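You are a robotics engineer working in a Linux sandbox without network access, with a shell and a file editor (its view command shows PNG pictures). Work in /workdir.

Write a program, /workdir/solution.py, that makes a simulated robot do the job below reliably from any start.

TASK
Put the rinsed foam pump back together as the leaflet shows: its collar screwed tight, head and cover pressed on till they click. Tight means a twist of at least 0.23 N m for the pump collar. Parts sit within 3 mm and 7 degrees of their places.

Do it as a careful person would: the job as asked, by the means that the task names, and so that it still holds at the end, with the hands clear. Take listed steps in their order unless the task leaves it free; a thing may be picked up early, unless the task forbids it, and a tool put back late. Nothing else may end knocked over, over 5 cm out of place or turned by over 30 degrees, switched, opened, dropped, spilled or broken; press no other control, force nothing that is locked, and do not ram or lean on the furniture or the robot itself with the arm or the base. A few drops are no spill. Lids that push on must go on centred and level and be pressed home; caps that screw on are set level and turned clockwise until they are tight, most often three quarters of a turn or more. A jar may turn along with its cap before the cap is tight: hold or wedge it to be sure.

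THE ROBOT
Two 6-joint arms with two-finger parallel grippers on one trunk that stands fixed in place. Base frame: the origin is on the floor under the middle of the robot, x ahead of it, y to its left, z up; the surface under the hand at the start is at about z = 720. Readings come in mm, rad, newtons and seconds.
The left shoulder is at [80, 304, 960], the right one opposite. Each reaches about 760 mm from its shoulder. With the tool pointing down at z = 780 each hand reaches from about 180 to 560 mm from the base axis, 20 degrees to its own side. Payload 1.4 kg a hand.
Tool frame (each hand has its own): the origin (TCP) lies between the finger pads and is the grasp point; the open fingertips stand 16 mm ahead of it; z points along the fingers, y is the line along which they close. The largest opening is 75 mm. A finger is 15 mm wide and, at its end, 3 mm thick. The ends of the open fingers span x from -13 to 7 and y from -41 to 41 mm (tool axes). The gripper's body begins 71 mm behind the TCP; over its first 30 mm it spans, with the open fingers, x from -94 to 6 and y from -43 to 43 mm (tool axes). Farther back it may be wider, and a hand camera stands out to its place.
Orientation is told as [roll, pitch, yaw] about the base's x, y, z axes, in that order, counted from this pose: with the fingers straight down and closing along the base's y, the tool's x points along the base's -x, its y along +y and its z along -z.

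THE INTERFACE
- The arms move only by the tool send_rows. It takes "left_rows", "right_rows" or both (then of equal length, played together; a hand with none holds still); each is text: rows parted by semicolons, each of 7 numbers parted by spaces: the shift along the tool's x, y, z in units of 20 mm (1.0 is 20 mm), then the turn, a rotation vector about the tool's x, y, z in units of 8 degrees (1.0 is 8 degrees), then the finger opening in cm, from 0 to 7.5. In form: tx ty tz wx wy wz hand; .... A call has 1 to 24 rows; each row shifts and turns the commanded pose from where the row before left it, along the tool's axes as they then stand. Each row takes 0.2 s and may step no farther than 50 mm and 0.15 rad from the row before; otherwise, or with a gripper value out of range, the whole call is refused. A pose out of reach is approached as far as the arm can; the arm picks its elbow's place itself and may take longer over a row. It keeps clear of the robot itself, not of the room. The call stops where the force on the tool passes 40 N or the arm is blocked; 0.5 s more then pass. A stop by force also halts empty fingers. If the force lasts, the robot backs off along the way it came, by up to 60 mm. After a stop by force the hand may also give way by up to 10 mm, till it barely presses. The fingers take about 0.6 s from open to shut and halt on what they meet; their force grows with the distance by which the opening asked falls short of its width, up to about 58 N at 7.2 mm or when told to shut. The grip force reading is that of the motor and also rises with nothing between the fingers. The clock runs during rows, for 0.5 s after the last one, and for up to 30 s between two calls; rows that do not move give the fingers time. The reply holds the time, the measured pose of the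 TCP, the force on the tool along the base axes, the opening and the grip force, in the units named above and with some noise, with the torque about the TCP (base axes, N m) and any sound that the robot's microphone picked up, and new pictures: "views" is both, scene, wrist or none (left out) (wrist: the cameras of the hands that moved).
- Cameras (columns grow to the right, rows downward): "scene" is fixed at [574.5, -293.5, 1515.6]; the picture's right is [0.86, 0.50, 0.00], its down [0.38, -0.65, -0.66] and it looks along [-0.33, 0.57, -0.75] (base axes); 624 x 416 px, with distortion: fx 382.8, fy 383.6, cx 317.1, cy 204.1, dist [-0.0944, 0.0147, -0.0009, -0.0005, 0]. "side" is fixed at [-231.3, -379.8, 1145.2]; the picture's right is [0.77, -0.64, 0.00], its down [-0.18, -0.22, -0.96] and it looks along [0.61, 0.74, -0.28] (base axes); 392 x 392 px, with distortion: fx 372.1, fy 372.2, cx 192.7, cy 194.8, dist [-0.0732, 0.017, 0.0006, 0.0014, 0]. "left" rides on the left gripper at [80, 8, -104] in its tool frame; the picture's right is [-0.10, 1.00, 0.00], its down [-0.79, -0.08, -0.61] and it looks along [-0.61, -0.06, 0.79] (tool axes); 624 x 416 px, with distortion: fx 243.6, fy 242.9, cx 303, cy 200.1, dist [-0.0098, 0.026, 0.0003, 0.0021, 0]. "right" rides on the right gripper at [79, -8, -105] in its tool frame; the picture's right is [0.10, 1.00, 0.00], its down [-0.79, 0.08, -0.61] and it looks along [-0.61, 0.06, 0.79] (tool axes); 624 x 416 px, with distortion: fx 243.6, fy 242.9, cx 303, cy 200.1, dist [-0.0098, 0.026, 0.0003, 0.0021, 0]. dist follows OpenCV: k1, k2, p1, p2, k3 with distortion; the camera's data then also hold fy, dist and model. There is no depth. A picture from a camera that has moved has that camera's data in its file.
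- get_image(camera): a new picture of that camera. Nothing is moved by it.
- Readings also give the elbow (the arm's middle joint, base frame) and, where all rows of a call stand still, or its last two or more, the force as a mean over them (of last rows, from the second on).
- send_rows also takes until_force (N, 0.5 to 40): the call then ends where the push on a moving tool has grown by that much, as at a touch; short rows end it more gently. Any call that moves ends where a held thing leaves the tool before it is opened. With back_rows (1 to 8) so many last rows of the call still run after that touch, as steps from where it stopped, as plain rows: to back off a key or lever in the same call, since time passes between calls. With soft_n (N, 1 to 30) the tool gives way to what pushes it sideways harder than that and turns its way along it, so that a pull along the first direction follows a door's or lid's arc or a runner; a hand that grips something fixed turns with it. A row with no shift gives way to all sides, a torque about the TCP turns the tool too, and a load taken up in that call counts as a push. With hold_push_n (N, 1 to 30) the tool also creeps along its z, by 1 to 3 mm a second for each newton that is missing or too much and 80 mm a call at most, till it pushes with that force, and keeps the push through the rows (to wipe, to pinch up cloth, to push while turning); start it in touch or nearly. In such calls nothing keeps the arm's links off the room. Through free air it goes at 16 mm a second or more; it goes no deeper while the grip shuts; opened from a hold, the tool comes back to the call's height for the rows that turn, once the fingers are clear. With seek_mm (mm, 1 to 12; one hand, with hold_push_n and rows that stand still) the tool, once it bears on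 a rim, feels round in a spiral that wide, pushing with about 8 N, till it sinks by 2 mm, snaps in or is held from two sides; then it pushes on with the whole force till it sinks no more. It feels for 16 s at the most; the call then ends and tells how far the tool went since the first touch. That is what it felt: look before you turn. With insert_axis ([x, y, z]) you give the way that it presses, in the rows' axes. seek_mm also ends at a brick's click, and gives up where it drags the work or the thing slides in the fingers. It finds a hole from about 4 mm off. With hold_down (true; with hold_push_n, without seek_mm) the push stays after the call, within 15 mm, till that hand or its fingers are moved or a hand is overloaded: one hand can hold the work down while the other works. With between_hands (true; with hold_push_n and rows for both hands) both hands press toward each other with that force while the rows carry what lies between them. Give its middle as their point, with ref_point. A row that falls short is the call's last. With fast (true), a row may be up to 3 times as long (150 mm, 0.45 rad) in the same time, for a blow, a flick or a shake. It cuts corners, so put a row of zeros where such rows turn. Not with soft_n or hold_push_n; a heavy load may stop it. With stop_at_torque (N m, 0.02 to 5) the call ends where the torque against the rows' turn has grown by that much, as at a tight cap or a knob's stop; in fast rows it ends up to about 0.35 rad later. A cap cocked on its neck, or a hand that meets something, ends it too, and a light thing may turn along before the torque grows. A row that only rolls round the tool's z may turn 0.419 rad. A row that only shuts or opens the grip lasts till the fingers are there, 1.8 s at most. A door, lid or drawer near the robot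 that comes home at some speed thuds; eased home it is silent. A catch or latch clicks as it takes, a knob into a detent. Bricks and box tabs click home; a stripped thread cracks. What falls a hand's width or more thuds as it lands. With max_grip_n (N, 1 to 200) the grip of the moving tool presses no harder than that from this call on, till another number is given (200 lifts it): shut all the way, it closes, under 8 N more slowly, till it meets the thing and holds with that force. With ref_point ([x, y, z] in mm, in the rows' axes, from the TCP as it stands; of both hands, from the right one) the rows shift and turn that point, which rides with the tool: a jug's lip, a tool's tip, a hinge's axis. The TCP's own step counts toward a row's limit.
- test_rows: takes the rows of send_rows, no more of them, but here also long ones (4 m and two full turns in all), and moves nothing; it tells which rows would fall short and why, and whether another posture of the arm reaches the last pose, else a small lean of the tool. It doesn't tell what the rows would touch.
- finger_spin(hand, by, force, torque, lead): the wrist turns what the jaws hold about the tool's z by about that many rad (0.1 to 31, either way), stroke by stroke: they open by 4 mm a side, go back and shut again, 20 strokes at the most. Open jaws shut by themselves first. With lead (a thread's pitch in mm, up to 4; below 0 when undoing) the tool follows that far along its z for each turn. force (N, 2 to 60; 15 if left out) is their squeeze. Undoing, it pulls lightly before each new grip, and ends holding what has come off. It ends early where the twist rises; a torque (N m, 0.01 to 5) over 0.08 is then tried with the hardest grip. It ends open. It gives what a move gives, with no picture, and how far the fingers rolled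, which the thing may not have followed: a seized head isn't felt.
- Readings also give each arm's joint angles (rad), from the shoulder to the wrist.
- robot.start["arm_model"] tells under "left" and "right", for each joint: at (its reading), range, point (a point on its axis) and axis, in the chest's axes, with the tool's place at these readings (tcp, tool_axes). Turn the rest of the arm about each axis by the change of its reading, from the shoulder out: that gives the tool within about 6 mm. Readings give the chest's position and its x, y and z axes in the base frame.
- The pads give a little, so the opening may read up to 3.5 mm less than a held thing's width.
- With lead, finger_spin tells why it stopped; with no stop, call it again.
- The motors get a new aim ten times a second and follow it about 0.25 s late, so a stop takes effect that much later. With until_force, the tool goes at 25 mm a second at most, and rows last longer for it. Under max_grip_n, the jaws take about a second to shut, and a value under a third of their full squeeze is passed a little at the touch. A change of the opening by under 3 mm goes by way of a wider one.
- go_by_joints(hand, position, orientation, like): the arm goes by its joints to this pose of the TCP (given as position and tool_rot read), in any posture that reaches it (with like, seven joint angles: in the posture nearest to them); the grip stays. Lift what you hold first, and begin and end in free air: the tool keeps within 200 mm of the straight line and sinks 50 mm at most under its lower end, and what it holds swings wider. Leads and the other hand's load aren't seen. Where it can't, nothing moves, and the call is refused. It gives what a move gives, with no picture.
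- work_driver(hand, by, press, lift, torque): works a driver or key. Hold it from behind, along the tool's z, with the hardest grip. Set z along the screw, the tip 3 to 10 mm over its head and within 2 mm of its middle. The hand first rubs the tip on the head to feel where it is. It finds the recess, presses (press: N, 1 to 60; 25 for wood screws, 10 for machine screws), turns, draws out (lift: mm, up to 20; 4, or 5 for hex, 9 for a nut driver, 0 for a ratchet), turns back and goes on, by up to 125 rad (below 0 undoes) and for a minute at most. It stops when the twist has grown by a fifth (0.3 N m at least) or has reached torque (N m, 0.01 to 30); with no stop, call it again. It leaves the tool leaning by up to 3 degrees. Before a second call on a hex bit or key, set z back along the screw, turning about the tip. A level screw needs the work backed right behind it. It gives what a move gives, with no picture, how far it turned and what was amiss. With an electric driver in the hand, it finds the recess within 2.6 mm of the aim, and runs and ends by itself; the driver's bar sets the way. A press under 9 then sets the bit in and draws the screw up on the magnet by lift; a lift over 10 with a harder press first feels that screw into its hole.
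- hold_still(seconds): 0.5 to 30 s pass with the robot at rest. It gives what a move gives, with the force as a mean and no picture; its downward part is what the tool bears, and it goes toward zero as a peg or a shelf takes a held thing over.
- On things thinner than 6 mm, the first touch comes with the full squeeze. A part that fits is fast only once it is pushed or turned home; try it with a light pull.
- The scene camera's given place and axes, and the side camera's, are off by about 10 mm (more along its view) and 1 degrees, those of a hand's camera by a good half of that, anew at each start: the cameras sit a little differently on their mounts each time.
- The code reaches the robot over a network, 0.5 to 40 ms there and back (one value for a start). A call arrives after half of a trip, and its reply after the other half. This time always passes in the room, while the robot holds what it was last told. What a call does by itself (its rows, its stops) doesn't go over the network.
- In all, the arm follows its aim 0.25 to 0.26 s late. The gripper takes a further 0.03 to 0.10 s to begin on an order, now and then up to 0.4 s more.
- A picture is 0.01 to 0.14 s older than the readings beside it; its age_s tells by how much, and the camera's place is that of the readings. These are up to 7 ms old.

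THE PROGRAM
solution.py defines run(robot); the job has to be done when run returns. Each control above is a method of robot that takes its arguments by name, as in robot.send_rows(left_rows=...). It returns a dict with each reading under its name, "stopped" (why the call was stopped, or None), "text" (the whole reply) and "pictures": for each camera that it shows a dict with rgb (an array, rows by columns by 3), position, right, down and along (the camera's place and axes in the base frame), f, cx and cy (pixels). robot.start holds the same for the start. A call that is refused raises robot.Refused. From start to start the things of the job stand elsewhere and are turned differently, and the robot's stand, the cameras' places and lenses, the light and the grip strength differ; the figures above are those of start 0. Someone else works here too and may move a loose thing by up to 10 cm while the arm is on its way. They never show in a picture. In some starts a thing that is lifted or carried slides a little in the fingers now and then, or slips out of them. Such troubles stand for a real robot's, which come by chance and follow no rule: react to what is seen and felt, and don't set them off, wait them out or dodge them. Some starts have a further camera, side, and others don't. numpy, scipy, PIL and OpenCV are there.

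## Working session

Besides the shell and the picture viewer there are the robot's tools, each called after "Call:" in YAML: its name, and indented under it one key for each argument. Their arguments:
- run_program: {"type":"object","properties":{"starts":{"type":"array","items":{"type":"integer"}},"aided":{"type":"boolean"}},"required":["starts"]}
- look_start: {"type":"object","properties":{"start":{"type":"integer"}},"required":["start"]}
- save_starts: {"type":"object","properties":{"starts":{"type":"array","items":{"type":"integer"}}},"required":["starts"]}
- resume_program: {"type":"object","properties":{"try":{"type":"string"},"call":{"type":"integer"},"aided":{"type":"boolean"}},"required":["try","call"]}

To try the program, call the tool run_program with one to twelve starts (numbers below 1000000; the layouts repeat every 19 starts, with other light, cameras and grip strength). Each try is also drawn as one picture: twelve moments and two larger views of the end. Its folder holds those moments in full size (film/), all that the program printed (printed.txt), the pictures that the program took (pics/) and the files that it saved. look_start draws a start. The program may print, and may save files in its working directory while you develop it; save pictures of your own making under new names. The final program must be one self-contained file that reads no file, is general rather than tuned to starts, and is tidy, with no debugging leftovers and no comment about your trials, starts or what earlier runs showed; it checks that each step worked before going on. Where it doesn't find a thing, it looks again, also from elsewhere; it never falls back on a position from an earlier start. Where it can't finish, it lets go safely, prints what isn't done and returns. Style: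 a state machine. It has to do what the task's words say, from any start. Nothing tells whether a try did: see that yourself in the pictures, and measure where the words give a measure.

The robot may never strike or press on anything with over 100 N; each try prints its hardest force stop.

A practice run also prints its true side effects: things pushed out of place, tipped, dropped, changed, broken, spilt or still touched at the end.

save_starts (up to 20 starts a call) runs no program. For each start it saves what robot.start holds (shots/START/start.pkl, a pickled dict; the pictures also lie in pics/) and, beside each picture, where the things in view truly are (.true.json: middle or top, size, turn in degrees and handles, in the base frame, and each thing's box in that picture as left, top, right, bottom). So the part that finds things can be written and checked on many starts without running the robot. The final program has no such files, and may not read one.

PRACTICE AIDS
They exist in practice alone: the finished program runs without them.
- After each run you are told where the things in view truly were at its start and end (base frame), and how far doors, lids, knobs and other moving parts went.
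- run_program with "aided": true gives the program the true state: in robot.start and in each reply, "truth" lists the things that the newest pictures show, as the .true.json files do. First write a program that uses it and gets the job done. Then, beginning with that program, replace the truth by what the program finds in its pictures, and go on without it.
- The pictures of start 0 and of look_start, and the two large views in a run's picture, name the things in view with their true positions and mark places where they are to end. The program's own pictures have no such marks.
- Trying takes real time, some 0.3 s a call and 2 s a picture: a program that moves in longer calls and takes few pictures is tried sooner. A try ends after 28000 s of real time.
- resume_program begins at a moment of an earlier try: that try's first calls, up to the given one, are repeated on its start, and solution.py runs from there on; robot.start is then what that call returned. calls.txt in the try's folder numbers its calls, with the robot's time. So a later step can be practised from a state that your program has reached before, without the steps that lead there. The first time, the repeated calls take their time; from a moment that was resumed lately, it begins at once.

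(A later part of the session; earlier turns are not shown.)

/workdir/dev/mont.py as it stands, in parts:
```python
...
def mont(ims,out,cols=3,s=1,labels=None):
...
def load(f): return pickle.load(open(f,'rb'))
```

```bash
cd /workdir; cat dev/vis.py; cat dev/fingers.py; cat dev/errs.py; cat dev/mont.py
```

```text
import numpy as np, cv2
from scipy.spatial.transform import Rotation as Rot
def rv(v): return Rot.from_rotvec(v).as_matrix()
def lg(R): return Rot.from_matrix(R).as_rotvec()
def unit(v): return v/np.linalg.norm(v,axis=-1,keepdims=True)
class Lens:
    def __init__(s,pic):
        s.f=np.array([pic['f'],pic['fy']],float); s.c=np.array([pic['cx'],pic['cy']],float); s.d=np.array(pic['dist'],float)
    def pixels(s,X):
        x=X[...,0]/X[...,2]; y=X[...,1]/X[...,2]; r=x*x+y*y; k1,k2,p1,p2,k3=s.d
        g=1+r*(k1+r*(k2+r*k3))
        return np.stack([x*g+2*p1*x*y+p2*(r+2*x*x),y*g+p1*(r+2*y*y)+2*p2*x*y],-1)*s.f+s.c
    def rays(s,uv):
        uv=np.asarray(uv,float); X=np.concatenate([(uv-s.c)/s.f,np.ones(uv.shape[:-1]+(1,))],-1)
        for _ in range(12): X[...,:2]+=0.8*(uv-s.pixels(X))/s.f
        return X
def sample(img,uv):
    sh=uv.shape[:-1]; m=uv.reshape(-1,2).astype(np.float32)
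    n=len(m); pad=(-n)%256; m=np.vstack([m,np.zeros((pad,2),np.float32)]).reshape(-1,256,2)
    o=cv2.remap(img,m,None,cv2.INTER_LINEAR,borderMode=cv2.BORDER_REPLICATE)
    return o.reshape((-1,)+img.shape[2:])[:n].reshape(sh+img.shape[2:])
def find_edges(img,uv,n,reach,sign=None):
    """offset along n of the steepest fall of img (sign +1), and its steepness"""
    t=np.arange(-reach-1.5,reach+1.51,0.5)
    tang=n[:,::-1]*[1,-1]
    P=uv[:,None]+t[None,:,None]*n[:,None]
    v=(sample(img,P)*2+sample(img,P+0.8*tang[:,None])+sample(img,P-0.8*tang[:,None]))/4
    g=(v[:,:-2]-v[:,2:]); g=(g[:,:-2]+2*g[:,1:-1]+g[:,2:])/4; t=t[2:-2]
    if sign is not None: g=np.where(sign[:,None]==0,np.abs(g),g*sign[:,None])
    pk=(g[:,1:-1]>=g[:,:-2])&(g[:,1:-1]>=g[:,2:])
    sc=np.where(pk,g[:,1:-1],0)*np.exp(-0.5*(t[1:-1]/(reach*1.0))**2)
    k=sc.argmax(1)+1; i=np.arange(len(k)); a,b,c=g[i,k-1],g[i,k],g[i,k+1]
    off=t[k]+0.25*(a-c)/np.minimum(a-2*b+c,-1e-6)
    ok=sc.max(1)>0
    return np.where(ok,off,0),np.where(ok,b,0)

class Solid:
    """A solid of revolution; the profile runs from the foot's middle up the outside and down the inside."""
    def __init__(s,profile,tint,clear=False):
        s.P=np.array(profile,float); s.tint=np.array(tint,np.float32); s.clear=clear
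        s.h=s.P[:,1].max(); s.r=s.P[:,0].max()
        m=np.zeros((int(s.h*5)+12,int(s.r*5)+12),np.uint8)
        Q=s.P.copy(); Q[Q[:,0]==0,0]=-1
        cv2.fillPoly(m,[np.round((Q*5+[0,5])*16).astype(np.int32)],1,shift=4)
        s.full=m>0; s.core=cv2.erode(m,np.ones((3,3),np.uint8),borderType=cv2.BORDER_REPLICATE)>0
    def inside(s,X,grid):
        i=np.clip(np.round(X[...,2]*5+5).astype(int),0,grid.shape[0]-1)
        j=np.minimum(np.round(np.hypot(X[...,0],X[...,1])*5).astype(int),grid.shape[1]-1)
        return grid[i,j]
    def edges(s,eye,step):
        """points, tangents, outward ways (zero for inner edges) in own axes, as seen from eye"""
        rho=np.hypot(*eye[:2]); az=np.arctan2(eye[1],eye[0]); X=[];T=[];N=[]
        D=np.diff(s.P,axis=0); nrm=unit(np.c_[D[:,1],-D[:,0]])
        for k,((r0,h0),(dr,dh),(nr,nh)) in enumerate(zip(s.P,D,nrm)):
            if abs(nr)>1e-3:
                n=max(1,int(np.hypot(dr,dh)/step)); f=(np.arange(n)+.5)/n; r=r0+f*dr; h=h0+f*dh
                c=(r0-nh*(eye[2]-h0)/nr)/rho
                if abs(c)<1 and nr>0:
                    for th in (az+np.arccos(c),az-np.arccos(c)):
                        e=np.array([np.cos(th),np.sin(th)])
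                        X.append(np.c_[r[:,None]*e,h]); T.append(np.tile(unit(np.r_[dr*e,dh]),(n,1))); N.append(np.tile(np.r_[nr*e,nh],(n,1)))
            if k and r0>0 and nrm[k-1][0]*nh-nrm[k-1][1]*nr>0:
                n=max(6,int(2*np.pi*r0/step)); th=az+(np.arange(n)+.5)*2*np.pi/n; e=np.c_[np.cos(th),np.sin(th)]
                x=np.c_[r0*e,np.full(n,h0)]; n1=np.c_[nrm[k-1][0]*e,np.full(n,nrm[k-1][1])]; n2=np.c_[nr*e,np.full(n,nh)]
                f1=((eye-x)*n1).sum(1)>0; f2=((eye-x)*n2).sum(1)>0; rim=f1!=f2
                keep=rim|(f1&f2&(nrm[k-1]@nrm[k]<0.8))|s.clear
                X.append(x[keep]); T.append(np.c_[-e[:,1],e[:,0],np.zeros(n)][keep]); N.append(((n1+n2)*rim[:,None])[keep])
        X,T,N=np.vstack(X),np.vstack(T),np.vstack(N)
        d=unit(eye-X); span=np.hypot(s.h,2*s.r); t=np.arange(0.8,span,0.8)
        if not s.clear:
            ok=~s.inside(X[:,None]+t[None,:,None]*d[:,None],s.core).any(1); X,T,N,d=X[ok],T[ok],N[ok],d[ok]
        out=np.cross(T,d); out=unit(out)*np.sign((out*N).sum(1))[:,None]
        t=np.arange(-span,span,0.8)
        free=~s.inside((X+out*0.8)[:,None]+t[None,:,None]*d[:,None],s.full).any(1)
        return X,T,out*free[:,None]
def frame(a):
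    a=unit(np.asarray(a,float)); x=unit(np.cross([0,1,0] if abs(a[1])<0.9 else [1,0,0],a)); return np.c_[x,np.cross(a,x),a]
class View:
    def __init__(s,pic,c,R,mask=None):
        s.lens=Lens(pic); s.c=np.array(c,float); s.R=R; rgb=pic['rgb'].astype(np.float32); s.raw=pic['rgb']
        g=rgb.reshape(-1,3)[::7]; g=g[g.min(1)>50]; w=np.median(g/g.mean(1,keepdims=True),0)
        s.rgb=(rgb/w).astype(np.float32); s.grey=s.rgb.mean(2); s.mask=np.zeros(s.grey.shape,np.float32) if mask is None else mask
    def px(s,X): return s.lens.pixels((X-s.c)@s.R)
    def ray(s,uv): return unit(s.lens.rays(uv)@s.R.T)
    def free(s,uv):
        H,W=s.grey.shape
        return (uv[...,0]>3)&(uv[...,0]<W-4)&(uv[...,1]>3)&(uv[...,1]<H-4)&(sample(s.mask,uv)<0.5)
def measure(view,solid,o,A,reach,inner=True):
    """model edge points (own axes), picture normals, found pixels, weights"""
    eye=(view.c-o)@A; scale=view.lens.f[0]/np.linalg.norm(eye-[0,0,solid.h/2])
    X,T,O=solid.edges(eye,2.5/scale)
    W=o+X@A.T; ok=((W-view.c)@view.R[:,2]>0.45*np.linalg.norm(W-view.c,axis=1)); X,T,O,W=X[ok],T[ok],O[ok],W[ok]
    uv=view.px(W); ok=view.free(uv) if len(uv) else np.zeros(0,bool)
    if not inner: ok&=O.any(1)
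    if ok.sum()<4: return None
    X,T,O,W,uv=X[ok],T[ok],O[ok],W[ok],uv[ok]
    t=unit(view.px(W+0.1*T@A.T)-uv+1e-9); n=t[:,::-1]*[1,-1]; sg=np.sign(((view.px(W+0.1*O@A.T)-uv)*n).sum(1))*O.any(1)
    off,st=find_edges(view.rgb@solid.tint,uv,n,reach,sg)
    o2,s2=find_edges(view.grey,uv,n,reach,sg*0)
    off=np.where(sg==0,o2,off); st=np.where(sg==0,s2,st)
    ref=max(np.percentile(st[sg!=0],70),1) if (sg!=0).any() else 10
    w=np.where(sg==0,0.4*np.clip(st/8,0,1),np.clip(st/(0.6*ref),0,1))**2
    return X,n,uv+off[:,None]*n,w,sg,ref
def fit(views,solid,o,a,sig_p=(30,30,30),sig_a=0.01,reaches=(6,4,2.5,1.5,1.5)):
    o0=o=np.array(o,float); A=frame(a); A0=A; mid=np.array([0,0,solid.h/2])
    for reach in reaches:
        ms=[(v,measure(v,solid,o,A,reach,reach<2)) for v in views]; ms=[(v,m) for v,m in ms if m]
        if not ms: return None
        for _ in range(3):
            Js=[];rs=[];ws=[]
            for v,(X,n,p,w,sg,ref) in ms:
                W=o+X@A.T; uv=v.px(W); G=np.stack([((v.px(W+0.1*e)-uv)*n).sum(1)/0.1 for e in np.eye(3)],1)
                Js.append(np.c_[G,np.cross((X-mid)@A.T,G)@A[:,:2]]); r=((p-uv)*n).sum(1); rs.append(r); ws.append(w/(1+(r/(0.3*reach))**2))
            Jm,r,w=np.vstack(Js),np.concatenate(rs),np.concatenate(ws)
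            pw=1/np.r_[sig_p,sig_a,sig_a]**2; e=np.r_[o0+A0@mid-o-A@mid,np.cross(A[:,2],A0[:,2])@A[:,:2]]
            H=Jm.T@(Jm*w[:,None]); d=np.linalg.solve(H+np.diag(pw),Jm.T@(w*r)+pw*e)
            c=o+A@mid+d[:3]; A=rv(A[:,:2]@d[3:])@A; o=c-A@mid
    sg=np.concatenate([m[4] for v,m in ms]); w0=np.concatenate([m[3] for v,m in ms])
    good=((np.abs(r)<0.8)&(w0>0.25))[sg!=0]
    return dict(o=o,a=A[:,2],A=A,q=good.mean() if len(good) else 0,n=good.sum(),H=H,ms=ms,ref=max(m[5] for v,m in ms))
def draw(view,ms,k=3,box=None):
    im=cv2.resize(view.raw[:,:,::-1],None,fx=k,fy=k,interpolation=cv2.INTER_CUBIC)
    for solid,o,a in ms:
        A=frame(a); eye=(view.c-o)@A; X,T,O=solid.edges(eye,2.0*np.linalg.norm(eye)/243)
        for u,s_ in zip(view.px(o+X@A.T),O.any(1)):
            if np.abs(u).max()<2000: cv2.circle(im,tuple(np.round(((u+.5)*k-.5)*16).astype(int)),12,(255,0,255) if s_ else (0,255,0),-1,cv2.LINE_AA,4)
    if box is not None:
        x,y,w=[int(b*k) for b in box]; im=cv2.copyMakeBorder(im,w,w,w,w,0)[y:y+2*w,x:x+2*w]
    return im[::-1,::-1]
SOL=dict(
 bottle=Solid([(0,0),(27,0),(29,2),(29,90),(26,97),(20,102),(20,118),(16.5,118),(16.5,100),(26,90),(26,3),(0,3)],(.33,.33,.33)),
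 barrel=Solid([(0,0),(3,0),(3,42),(7.5,44),(7.5,72),(16,76),(16,106),(19,106),(19,114),(14,114),(14,80),(5.5,76),(5.5,50),(0,50)],(-1,0,1)),
 piston=Solid([(0,0),(13.5,0),(13.5,8),(6.5,8),(6.5,47),(4.5,47),(4.5,10),(0,10)],(-.5,1,-.5)),
 collar=Solid([(21,0),(25.5,0),(25.5,13),(23.5,13),(23.5,23),(10,23),(10,30),(7,30),(7,20),(21,20),(21,0)],(.5,.5,-1)),
 head=Solid([(0,0),(9,0),(9,17),(15.5,19),(15.5,27),(13.5,29),(0,29)],(-.33,-.33,-.33)),
 mesh=Solid([(0,0),(3.5,0),(3.5,8),(6,8),(6,20),(0,20)],(1,0,-1)),
 cover=Solid([(0,0),(26,0),(26,51),(23,54),(0,54)],(.33,.33,.33),True),
 pin=Solid([(0,0),(2.5,0),(2.5,24),(5,24),(5,28),(3,28),(3,45),(2,46),(0,46)],(1,-.5,-.5)),
)
import sys; sys.path.insert(0,'/workdir/dev')
from vis import *; from mont import *; from base import rot
from scipy.optimize import least_squares
np.set_printoptions(suppress=True,linewidth=200,precision=2)
data=[] # (mount id, side sign, gap, grey, lens)
noms={}
for s in range(19):
    st=load(f'/workdir/shots/{s}/start.pkl')
    for h,sg in (('left',1),('right',-1)):
        p=st['pictures'][h]; R=rot(st[h+'_tool_rot'])
        noms.setdefault(h,[]).append((R.T@(p['position']-st[h+'_position']),R.T@np.array([p['right'],p['down'],p['along']]).T))
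        data.append(((s,h),sg,st[h+'_finger_gap'],p['rgb'].astype(np.float32).mean(2),Lens(p)))
for s in (0,13):
    for n in ('gap75','gap50','gap25'):
        d=load(f'/workdir/runs/005_start{s}/{n}.pkl'); data.append(((s,'left'),1,d['r']['left_finger_gap'],d['pic']['rgb'].astype(np.float32).mean(2),Lens(d['pic'])))
NOM={}
for h in noms:
    NOM[h]=(np.median([a for a,b in noms[h]],0),Rot.from_matrix([b for a,b in noms[h]]).mean().as_matrix()); print(h,NOM[h][0],lg(NOM[h][1]))
L=data[0][4]
u75=np.array([(142,311),(152,291),(227,212),(245,184),(249.5,184),(253,197),(253.5,341),(535,322),(488,261),(407,200),(383,172.5),(378.5,173),(377,186),(394.5,304)])
u50=np.array([(176,310),(185,289),(251,210),(266,181.5),(270.5,182),(273.3,196),(274.5,341),(488,323),(449,262),(380,202),(360.5,174),(356.5,174.5),(356,187),(371,305)])
side=np.r_[-np.ones(7),np.ones(7)]
c,Rc=NOM['left']
r1=L.rays(u75)@Rc.T; r2=L.rays(u50)@Rc.T
V=[]
for a,b,sd in zip(r1,r2,side):
    t=np.linalg.lstsq(np.c_[a,-b],[0,sd*12.5,0],rcond=None)[0]; V.append(c+a*t[0]-[0,sd*37.5,0])
V=np.array(V); print(V)
V-= [0,V[[4,5,11,12],1].mean(),V[[4,5,11,12],2].mean()-16]
V[:,0]-=V[[4,5,11,12],0].mean()
V=np.array([[6.4,-24.8,-59.5],[6.4,-24.4,-52.5],[6.3,-7.3,-11.3],[6.3,-2.8,15.6],[6.3,0,15.8],[-6.5,0,15.6],[-58,0,-41],[5,25.3,-61],[6,23.9,-50],[6.3,7.3,-11.3],[6.3,2.8,15.6],[6.3,0,15.8],[-6.5,0,15.6],[-48,0,-30]]); V0=V.copy()
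SEG=[(0,1),(1,2),(2,3),(3,4),(4,5),(5,6),(7,8),(8,9),(9,10),(10,11),(11,12),(12,13)]
NS=[4,14,6,1,2,14,8,14,6,1,2,12]
ia=np.concatenate([[a]*n for (a,b),n in zip(SEG,NS)]); ib=np.concatenate([[b]*n for (a,b),n in zip(SEG,NS)])
fr=np.concatenate([np.linspace(0.15,0.85,n) if n>2 else ([0.5] if n==1 else [0.35,0.65]) for n in NS])
def outline(V,m,h,sg,gap,L):
    c,Rc=NOM[h]; Rc=Rc@rv(m[3:]/100); c=c+m[:3]
    W=(V+side[:,None]*[0,gap/2,0])*[1,sg,1]
    X=W[ia]+(W[ib]-W[ia])*fr[:,None]; T=unit(W[ib]-W[ia])
    uv=L.pixels((X-c)@Rc); t=unit(L.pixels((X+0.1*T-c)@Rc)-uv)
    n=t[:,::-1]*[1,-1]*(-side[ia]*sg)[:,None]
    return uv,n
ids=sorted({d[0] for d in data}); M={i:np.zeros(6) for i in ids}
def coarse(d):
    i,sg,gap,g,L=d; gb=cv2.GaussianBlur(np.log(g+20),(0,0),1.5); best=[]
    c,Rc=NOM[i[1]]
    W=(V+side[:,None]*[0,gap/2,0])*[1,sg,1]; X=(W[ia]+(W[ib]-W[ia])*fr[:,None]-c)@Rc
    uv0,n=outline(V,np.zeros(6),i[1],sg,gap,L)
    G=np.stack(np.meshgrid(np.arange(-14,15,1.5),np.arange(-14,15,1.5),np.arange(-24,25,2)),-1).reshape(-1,3)
    uv=L.pixels(X[None]-G[:,None]); sc=np.minimum(sample(gb,uv+3*n)-sample(gb,uv-3*n),0.6).mean(1)
    k=sc.argmax(); return np.r_[Rc@G[k],0,0,0],sc[k]
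for d in data[:38]:
    M[d[0]],sc=coarse(d)
for it,reach in enumerate([6,4,3,2,2,1.5]):
    obs=[]
    for i,sg,gap,g,L in data:
        uv,n=outline(V,M[i],i[1],sg,gap,L); off,st=find_edges(-g,uv,n,reach,np.ones(len(uv)))
        obs.append((uv+off[:,None]*n,n,st>6))
    def res(x):
        Vx=x[:42].reshape(-1,3); out=[]
        for (i,sg,gap,g,L),(p,n,ok) in zip(data,obs):
            uv,nn=outline(Vx,x[42+6*ids.index(i):][:6],i[1],sg,gap,L); out.append(((uv-p)*nn).sum(1)*ok)
        m=x[42:].reshape(-1,6)
        return np.concatenate(out+[(m[:,:3]/30).ravel(),(m[:,3:]/3).ravel(),(Vx-V0).ravel()*0.3,((Vx[2:6]*[1,-1,1])-Vx[9:13]).ravel()*3,Vx[[4,5,6,11,12,13],1]*0.5,[Vx[[4,5,11,12],0].mean()*5,(Vx[[4,5,11,12],2].mean()-16)*5]])
    from scipy.sparse import lil_matrix
    x0=np.r_[V.ravel(),np.concatenate([M[i] for i in ids])]; S=lil_matrix((len(res(x0)),len(x0))); N=len(ia); S[:,:42]=1
    for k,d in enumerate(data): j=42+6*ids.index(d[0]); S[k*N:(k+1)*N,j:j+6]=1
    b=len(data)*N
    for k in range(len(ids)):
        for j in range(3): S[b+3*k+j,42+6*k+j]=1; S[b+3*len(ids)+3*k+j,45+6*k+j]=1
    from scipy.optimize._numdiff import approx_derivative,group_columns
    grp=group_columns(S); x=x0
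    for _ in range(3):
        r=res(x); Jm=approx_derivative(res,x,method='2-point',sparsity=(S,grp)).toarray(); w=np.ones(len(r)); w[:b]=1/(1+(r[:b]/(0.15*reach))**2)
        x=x-np.linalg.solve(Jm.T@(Jm*w[:,None]),Jm.T@(w*r))
    V=x[:42].reshape(-1,3); M={i:x[42+6*k:48+6*k] for k,i in enumerate(ids)}
    print(it,np.median(np.abs(r[:b])),np.percentile(np.abs(r[:b]),90))
print(V)
for h in('left','right'):
    A=np.array([M[i] for i in ids if i[1]==h]); A[:,3:]*=0.573; print(h,A.mean(0),A.std(0))
print({i:np.round(M[i],1).tolist() for i in ids if i[0] in(0,7,13,15)})
pickle.dump((V,M,NOM),open('/workdir/dev/fing.pkl','wb'))
print(np.abs(r[:b]).reshape(len(data),-1).mean(1))
import sys; sys.path.insert(0,'/workdir/dev')
from vis import *; from mont import *; from base import rot,Kin,J
from scipy.optimize import least_squares
np.set_printoptions(suppress=True,linewidth=200,precision=2)
V,M,NOM=load('/workdir/dev/fing.pkl')
def gmask(L,c,Rc,sg,gap):
    m=np.zeros((416,624),np.uint8); side=np.r_[-np.ones(7),np.ones(7)]
    W=(V+side[:,None]*[0,gap/2,0])*[1,sg,1]
    uv=L.pixels((W-c)@Rc)
    for u in (uv[:7],uv[7:]): cv2.fillConvexPoly(m,cv2.convexHull(u.astype(np.int32)),1)
    B=np.array([[6,-65,-58],[6,65,-58],[6,65,-95],[6,-65,-95]]); cv2.fillConvexPoly(m,L.pixels((B-c)@Rc).astype(np.int32),1)
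    return cv2.dilate(m,np.ones((7,7),np.uint8)).astype(np.float32)
def blobs(v):
    r,g,b=[v.rgb[...,i] for i in range(3)]; s=r+g+b+30
    ms=dict(piston=(g-np.maximum(r,b))/s>0.07,collar=((g-b)/s>0.15)&(g>0.66*r),mesh=((r-b)/s>0.2)&(g<0.62*r)&((g-b)/s>0.06),pin=((r-g)/s>0.14)&((g-b)/s<0.04),barrel=((b-r)/s>0.13)&((g-r)/s>0.08))
    out={}
    for k,m in ms.items():
        n,lab,st,ce=cv2.connectedComponentsWithStats((m&(v.mask<.5)).astype(np.uint8)); out[k]=[(ce[i],st[i,4]) for i in range(1,n) if st[i,4]>10]
    return out
def truth(s):
    import json,glob
    th={}
    for f in glob.glob(f'/workdir/shots/{s}/pics/*.true.json'):
        for t in json.load(open(f))['things']: th[t['name'].split()[-1]]=t
    T={}
    for k,t in th.items():
        y,ti=np.radians([t['yaw'],t['tilt']]); a=np.array([np.sin(y)*np.sin(ti),-np.cos(y)*np.sin(ti),np.cos(ti)])
        T[k]=(np.array(t['centre'])-a*t['size'][2]/2,a)
    return T
def mkview(d,s,h):
    c,Rc=NOM[h]; m=M[(s,h)]; c=c+m[:3]; Rc=Rc@rv(m[3:]/100); r=d['r']; R=rot(r[h+'_tool_rot']); p=np.array(r[h+'_position'])
    return View(d['pic'],p+R@c,R@Rc,gmask(Lens(d['pic']),c,Rc,1 if h=='left' else -1,r[h+'_finger_gap'])),p,R,c,Rc
if __name__=='__main__':
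  out=[]; ims=[]
  for s in (0,13):
    T=truth(s)
    for h,N in (('left',36),('right',14)):
      for k in range(N):
        d=load(f'/workdir/runs/005_start{s}/{h}{k:02d}.pkl'); v,p,R,c,Rc=mkview(d,s,h)
        B=blobs(v); P=[]
        for n in B:
            X=T[n][0]+T[n][1]*SOL[n].h*dict(barrel=.72,pin=.7).get(n,.5)
            if (X-v.c)@v.R[:,2]<50 or (n=="barrel" and s==0): continue
            u=v.px(X); cand=[b for b in B[n] if np.linalg.norm(b[0]-u)<35]
            if cand and v.free(u[None])[0]: P.append((X,max(cand,key=lambda b:b[1])[0]))
        if len(P)<2: continue
        c0,R0=v.c.copy(),v.R.copy()
        def setp(x): v.c=c0+x[:3]; v.R=rv(x[3:]/100)@R0
        def res(x): setp(x); return np.r_[np.concatenate([v.px(X)-u for X,u in P]),x[:3]/3,x[3:]/4]
        x=least_squares(res,np.zeros(6),loss='soft_l1').x; setp(x)
        for reach in (5,3,2,1.5,1.5):
            ms=[(n,measure(v,SOL[n],T[n][0],frame(T[n][1]),reach,reach<2)) for n in SOL if not(n=="barrel" and s==0)]; ms=[(n,m) for n,m in ms if m]
            def res(x): setp(x); return np.r_[np.concatenate([((v.px(T[n][0]+m[0]@frame(T[n][1]).T)-m[2])*m[1]).sum(1)*np.sqrt(m[3]) for n,m in ms]),x[:3]/30,x[3:]/30]
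            sol=least_squares(res,x,loss='cauchy',f_scale=0.3*reach); x=sol.x; setp(x)
        Rt=v.R@Rc.T; pt=v.c-Rt@c; cov=np.linalg.inv(sol.jac.T@sol.jac)
        out.append(dict(s=s,h=h,k=k,q=np.array(d['r'][h+'_joint angles'])[J],p=p,R=R,pt=pt,Rt=Rt,n=len(ms),cov=cov,c=v.c.copy(),Rv=v.R.copy(),pic={a:b for a,b in d['pic'].items() if a!='rgb'}))
        if k<12: print(s,h,k,len(ms),out[-1]['q'],'dp',pt-p,'dR tool',np.degrees(lg(R.T@Rt)),'sd',np.sqrt(np.diag(cov))[3:].max().round(2),np.median(np.abs(sol.fun)).round(2))
        if k in(1,3) and h=='left': ims.append(draw(v,[(SOL[n],*T[n]) for n in SOL],1.5))
  pickle.dump(out,open('/workdir/dev/errs.pkl','wb')); mont(ims,'/workdir/pics/m.png',2)
import pickle,cv2,numpy as np,sys
def mont(ims,out,cols=3,s=1,labels=None):
    ims=[np.ascontiguousarray(i) for i in ims]
    ims=[cv2.resize(i,None,fx=s,fy=s,interpolation=cv2.INTER_CUBIC) for i in ims]
    H=max(i.shape[0] for i in ims);W=max(i.shape[1] for i in ims)
    ims=[cv2.copyMakeBorder(i,0,H-i.shape[0],0,W-i.shape[1],cv2.BORDER_CONSTANT) for i in ims]
    if labels:
        for i,l in zip(ims,labels): cv2.putText(i,str(l),(4,16),0,0.5,(0,255,255),1)
    while len(ims)%cols: ims.append(np.zeros_like(ims[0]))
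    cv2.imwrite(out,np.vstack([np.hstack(ims[j:j+cols]) for j in range(0,len(ims),cols)]))
def load(f): return pickle.load(open(f,'rb'))
```

```bash
cd /workdir/dev; cat > /tmp/m1.py <<'E'
import sys; sys.path.insert(0,'/workdir/dev')
from mont import *
ims=[];lab=[]
for n in ('spring','pin','piston','mesh'):
    for t in ('b','c','own0','side0'):
        d=load(f'/workdir/runs/006_start13/{n}_{t}.pkl'); im=d['pic']['rgb'][::-1,::-1,::-1]
        if t=='side0': im=im[90:330,190:430]
        else: im=im[120:360,190:430]
        ims.append(im); lab.append(n+t)
mont(ims,'/workdir/pics/m.png',4,1.7,lab)
E
python3 /tmp/m1.py; ls /workdir/pics /workdir/runs/004_start0
```

```text
/workdir/pics:
leaf.png
m.png
scenes0.png
scenes18.png
scenes9.png

/workdir/runs/004_start0:
barrel0.pkl
barrel1.pkl
barrel2.pkl
bottle0.pkl
bottle1.pkl
calls.txt
collar0.pkl
collar1.pkl
collar2.pkl
cover0.pkl
cover1.pkl
cover2.pkl
film
film.png
head0.pkl
head1.pkl
head2.pkl
leaf0.pkl
leaf1.pkl
leaf2.pkl
leaf3.pkl
mesh0.pkl
mesh1.pkl
mesh2.pkl
pics
pin0.pkl
pin1.pkl
piston0.pkl
piston1.pkl
piston2.pkl
printed.txt
solution.py
spring0.pkl
spring1.pkl
spring2.pkl
```

View /workdir/pics/m.png

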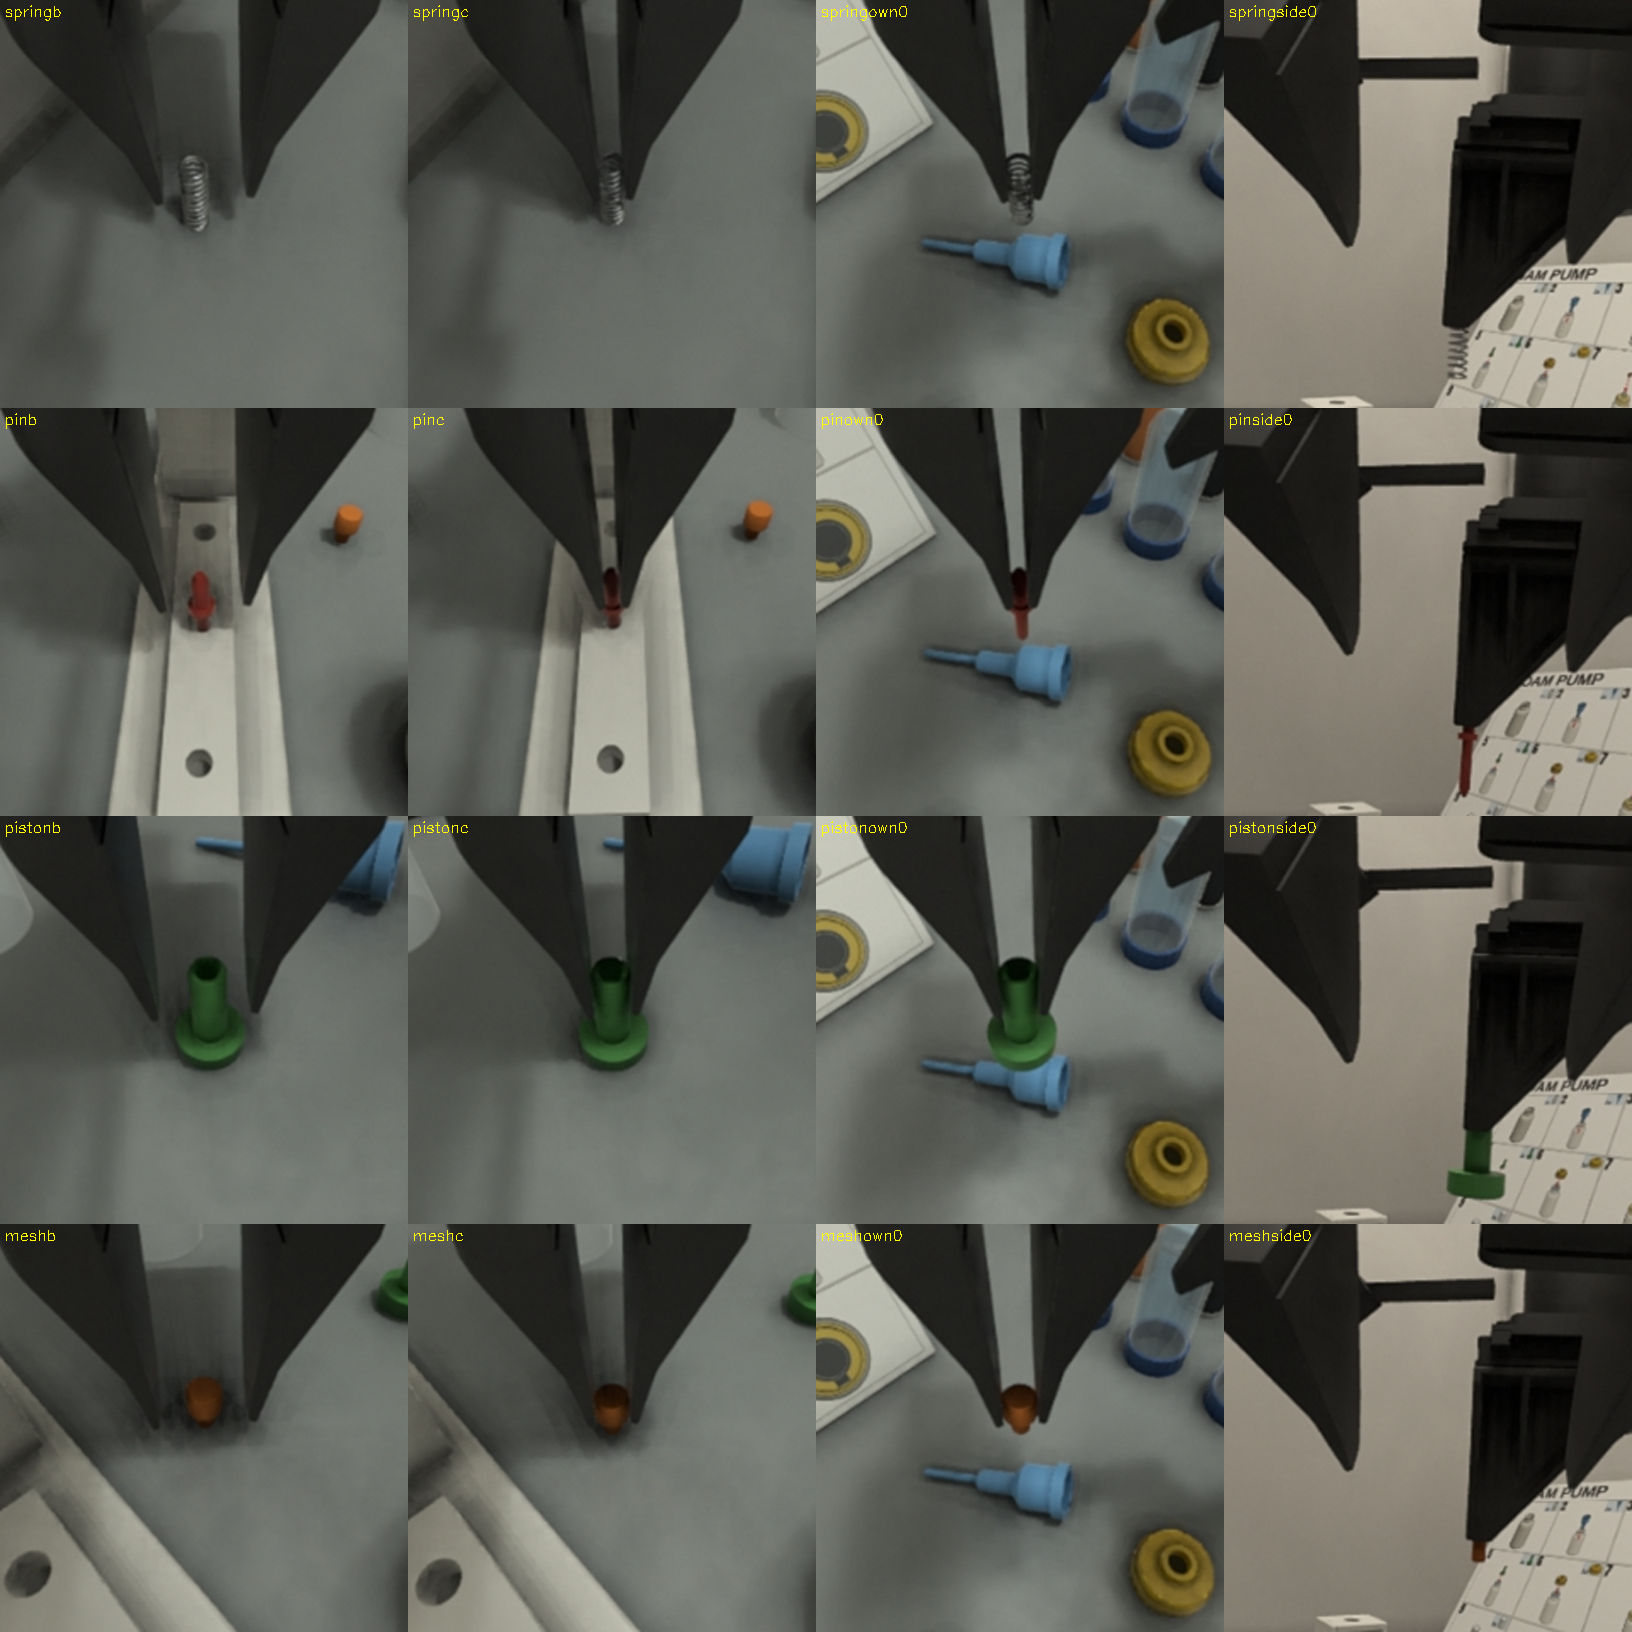

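```bash
cd /workdir/dev; cat > /tmp/m1.py <<'E'
import sys; sys.path.insert(0,'/workdir/dev')
from mont import *
ims=[];lab=[]
for t in ('side0','side1'):
  for n in ('spring','pin','piston','mesh','cover'):
        d=load(f'/workdir/runs/006_start13/{n}_{t}.pkl'); im=d['pic']['rgb'][::-1,::-1,::-1]
        im=im[235:345,290:380] if t=='side0' else im[215:325,280:370]
        im=(255*(im/255.)**0.6).astype(np.uint8)
        ims.append(im); lab.append(n+t)
mont(ims,'/workdir/pics/m.png',5,4,lab)
E
python3 /tmp/m1.py
```

```text
(no output)
```

View /workdir/pics/m.png

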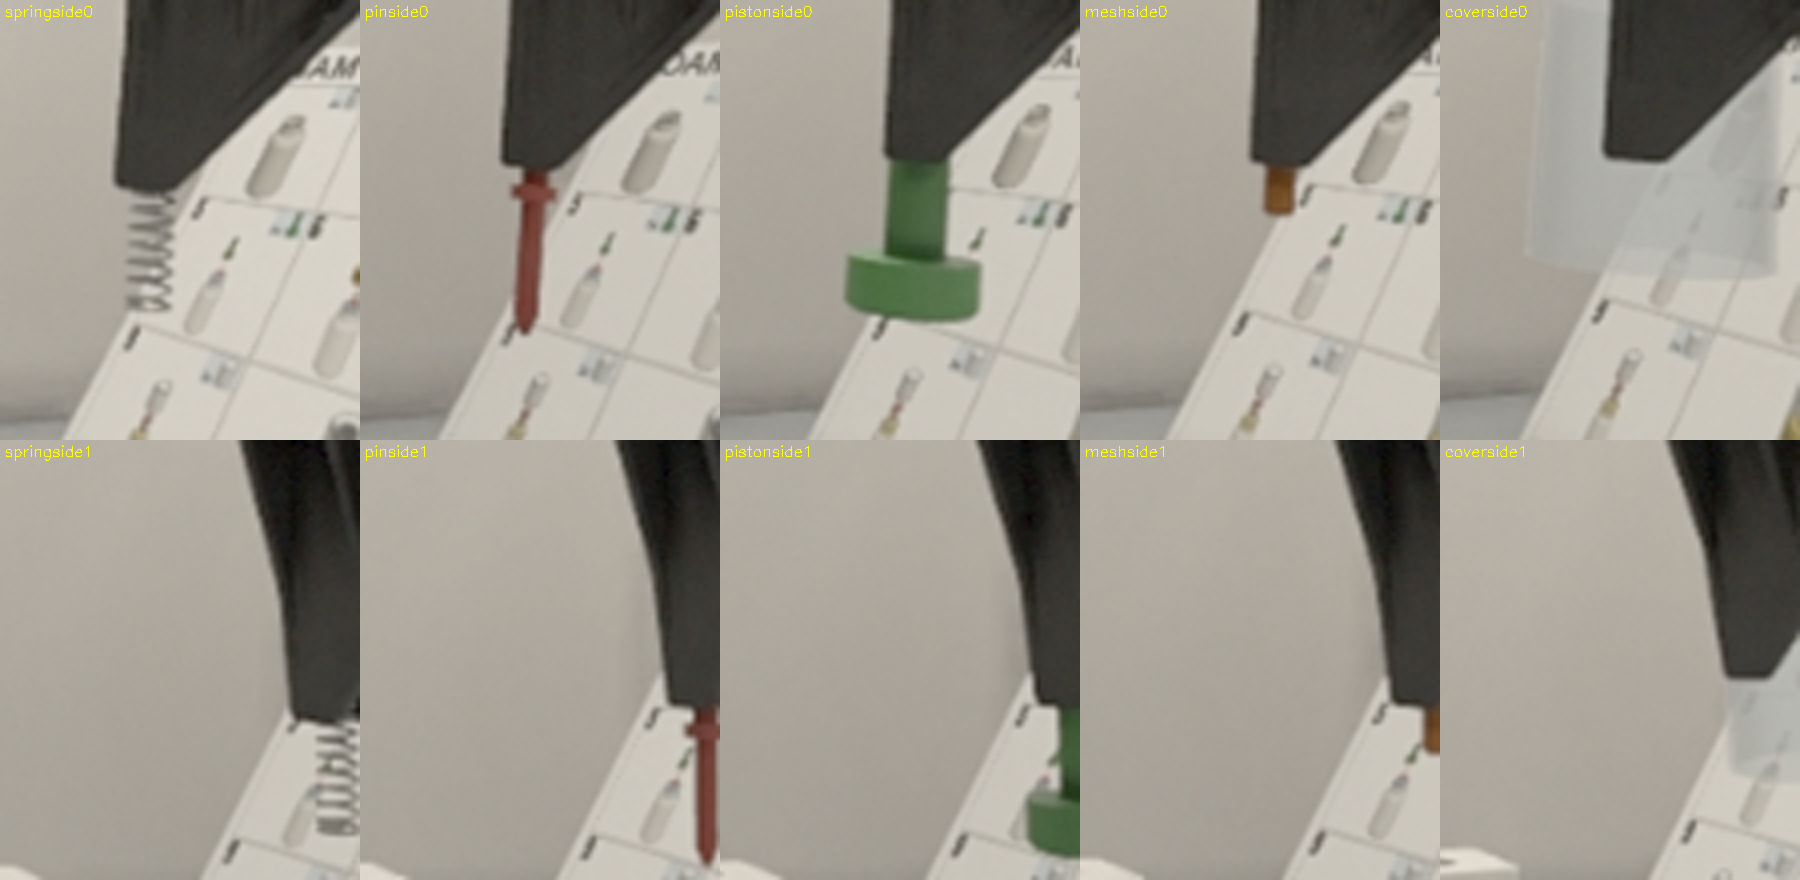

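View /workdir/pics/leaf.png

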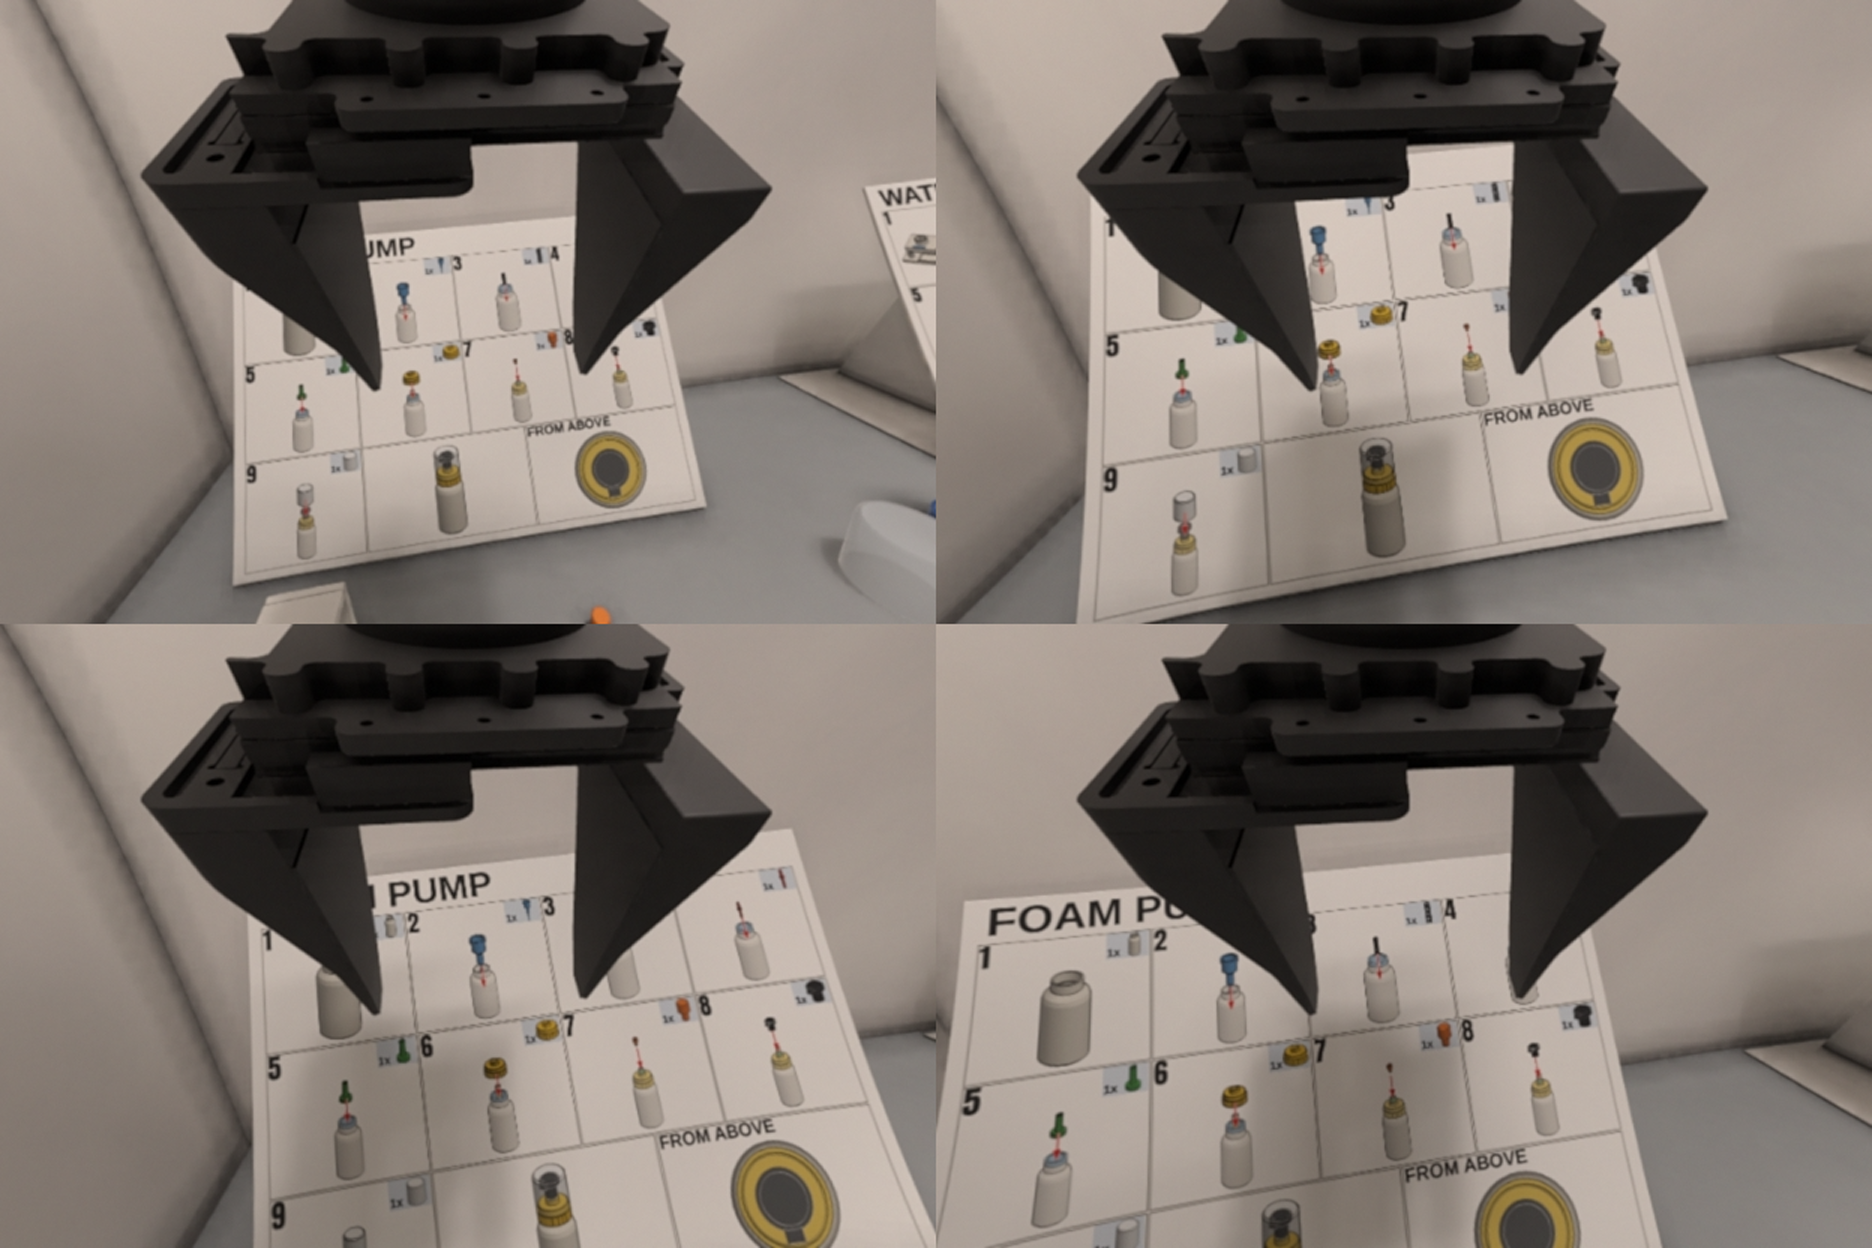

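```bash
cd /workdir/dev; cat > /tmp/m1.py <<'E'
import sys; sys.path.insert(0,'/workdir/dev')
from mont import *
ims=[];lab=[]
for n in ('barrel0','barrel1','barrel2','bottle0','bottle1','collar0','collar1','collar2','head0','head1','head2','cover1'):
        d=load(f'/workdir/runs/004_start0/{n}.pkl'); im=d['pic']['rgb'][::-1,::-1,::-1]
        im=im[150:400,190:440]
        im=(255*(im/255.)**0.6).astype(np.uint8)
        ims.append(im); lab.append(n)
mont(ims,'/workdir/pics/m.png',4,1.9,lab)
E
python3 /tmp/m1.py; cat /workdir/runs/004_start0/solution.py | head -40
```

```text
import sys; sys.path.insert(0,'/workdir/dev')
from base import *
def run(robot):
    T={t['name'].split()[-1]:t for t in robot.start['truth']}
    L=Arm(robot,'left'); R=Arm(robot,'right')
    R.move([250,-330,970],rot([0,0,0])); R.show()
    L.move([430,240,960],rot([0,-0.5,0])); L.show(); L.pic('leaf0')
    L.move([500,240,900],rot([0,-0.5,0])); L.show(); L.pic('leaf1')
    L.move([540,300,960],rot([0,-0.5,0])); L.show(); L.pic('leaf2')
    L.move([540,180,960],rot([0,-0.5,0])); L.show(); L.pic('leaf3')
    L.move([400,240,900],rot([0,0,0]))
    for n in ['collar','cover','spring','mesh','head','piston','barrel','pin','bottle']:
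        c=np.array(T[n]['centre']); top=T[n]['foot_top_z'][1]
        yaw=np.arctan2(c[1]-300,c[0]-60)*0.6
        L.move([L.pc[0],L.pc[1],890]); L.move([c[0],c[1],890],rot([0,0,yaw])); L.show(n); L.pic(n+'0')
        L.move([c[0],c[1],max(top+15,775)]); L.show(n); L.pic(n+'1')
        if n not in('bottle','pin'):
            L.move([c[0]+30,c[1],max(top+25,790)],rot([0,-0.3,yaw])); L.show(n); L.pic(n+'2')
    L.move([L.pc[0],L.pc[1],900])
```

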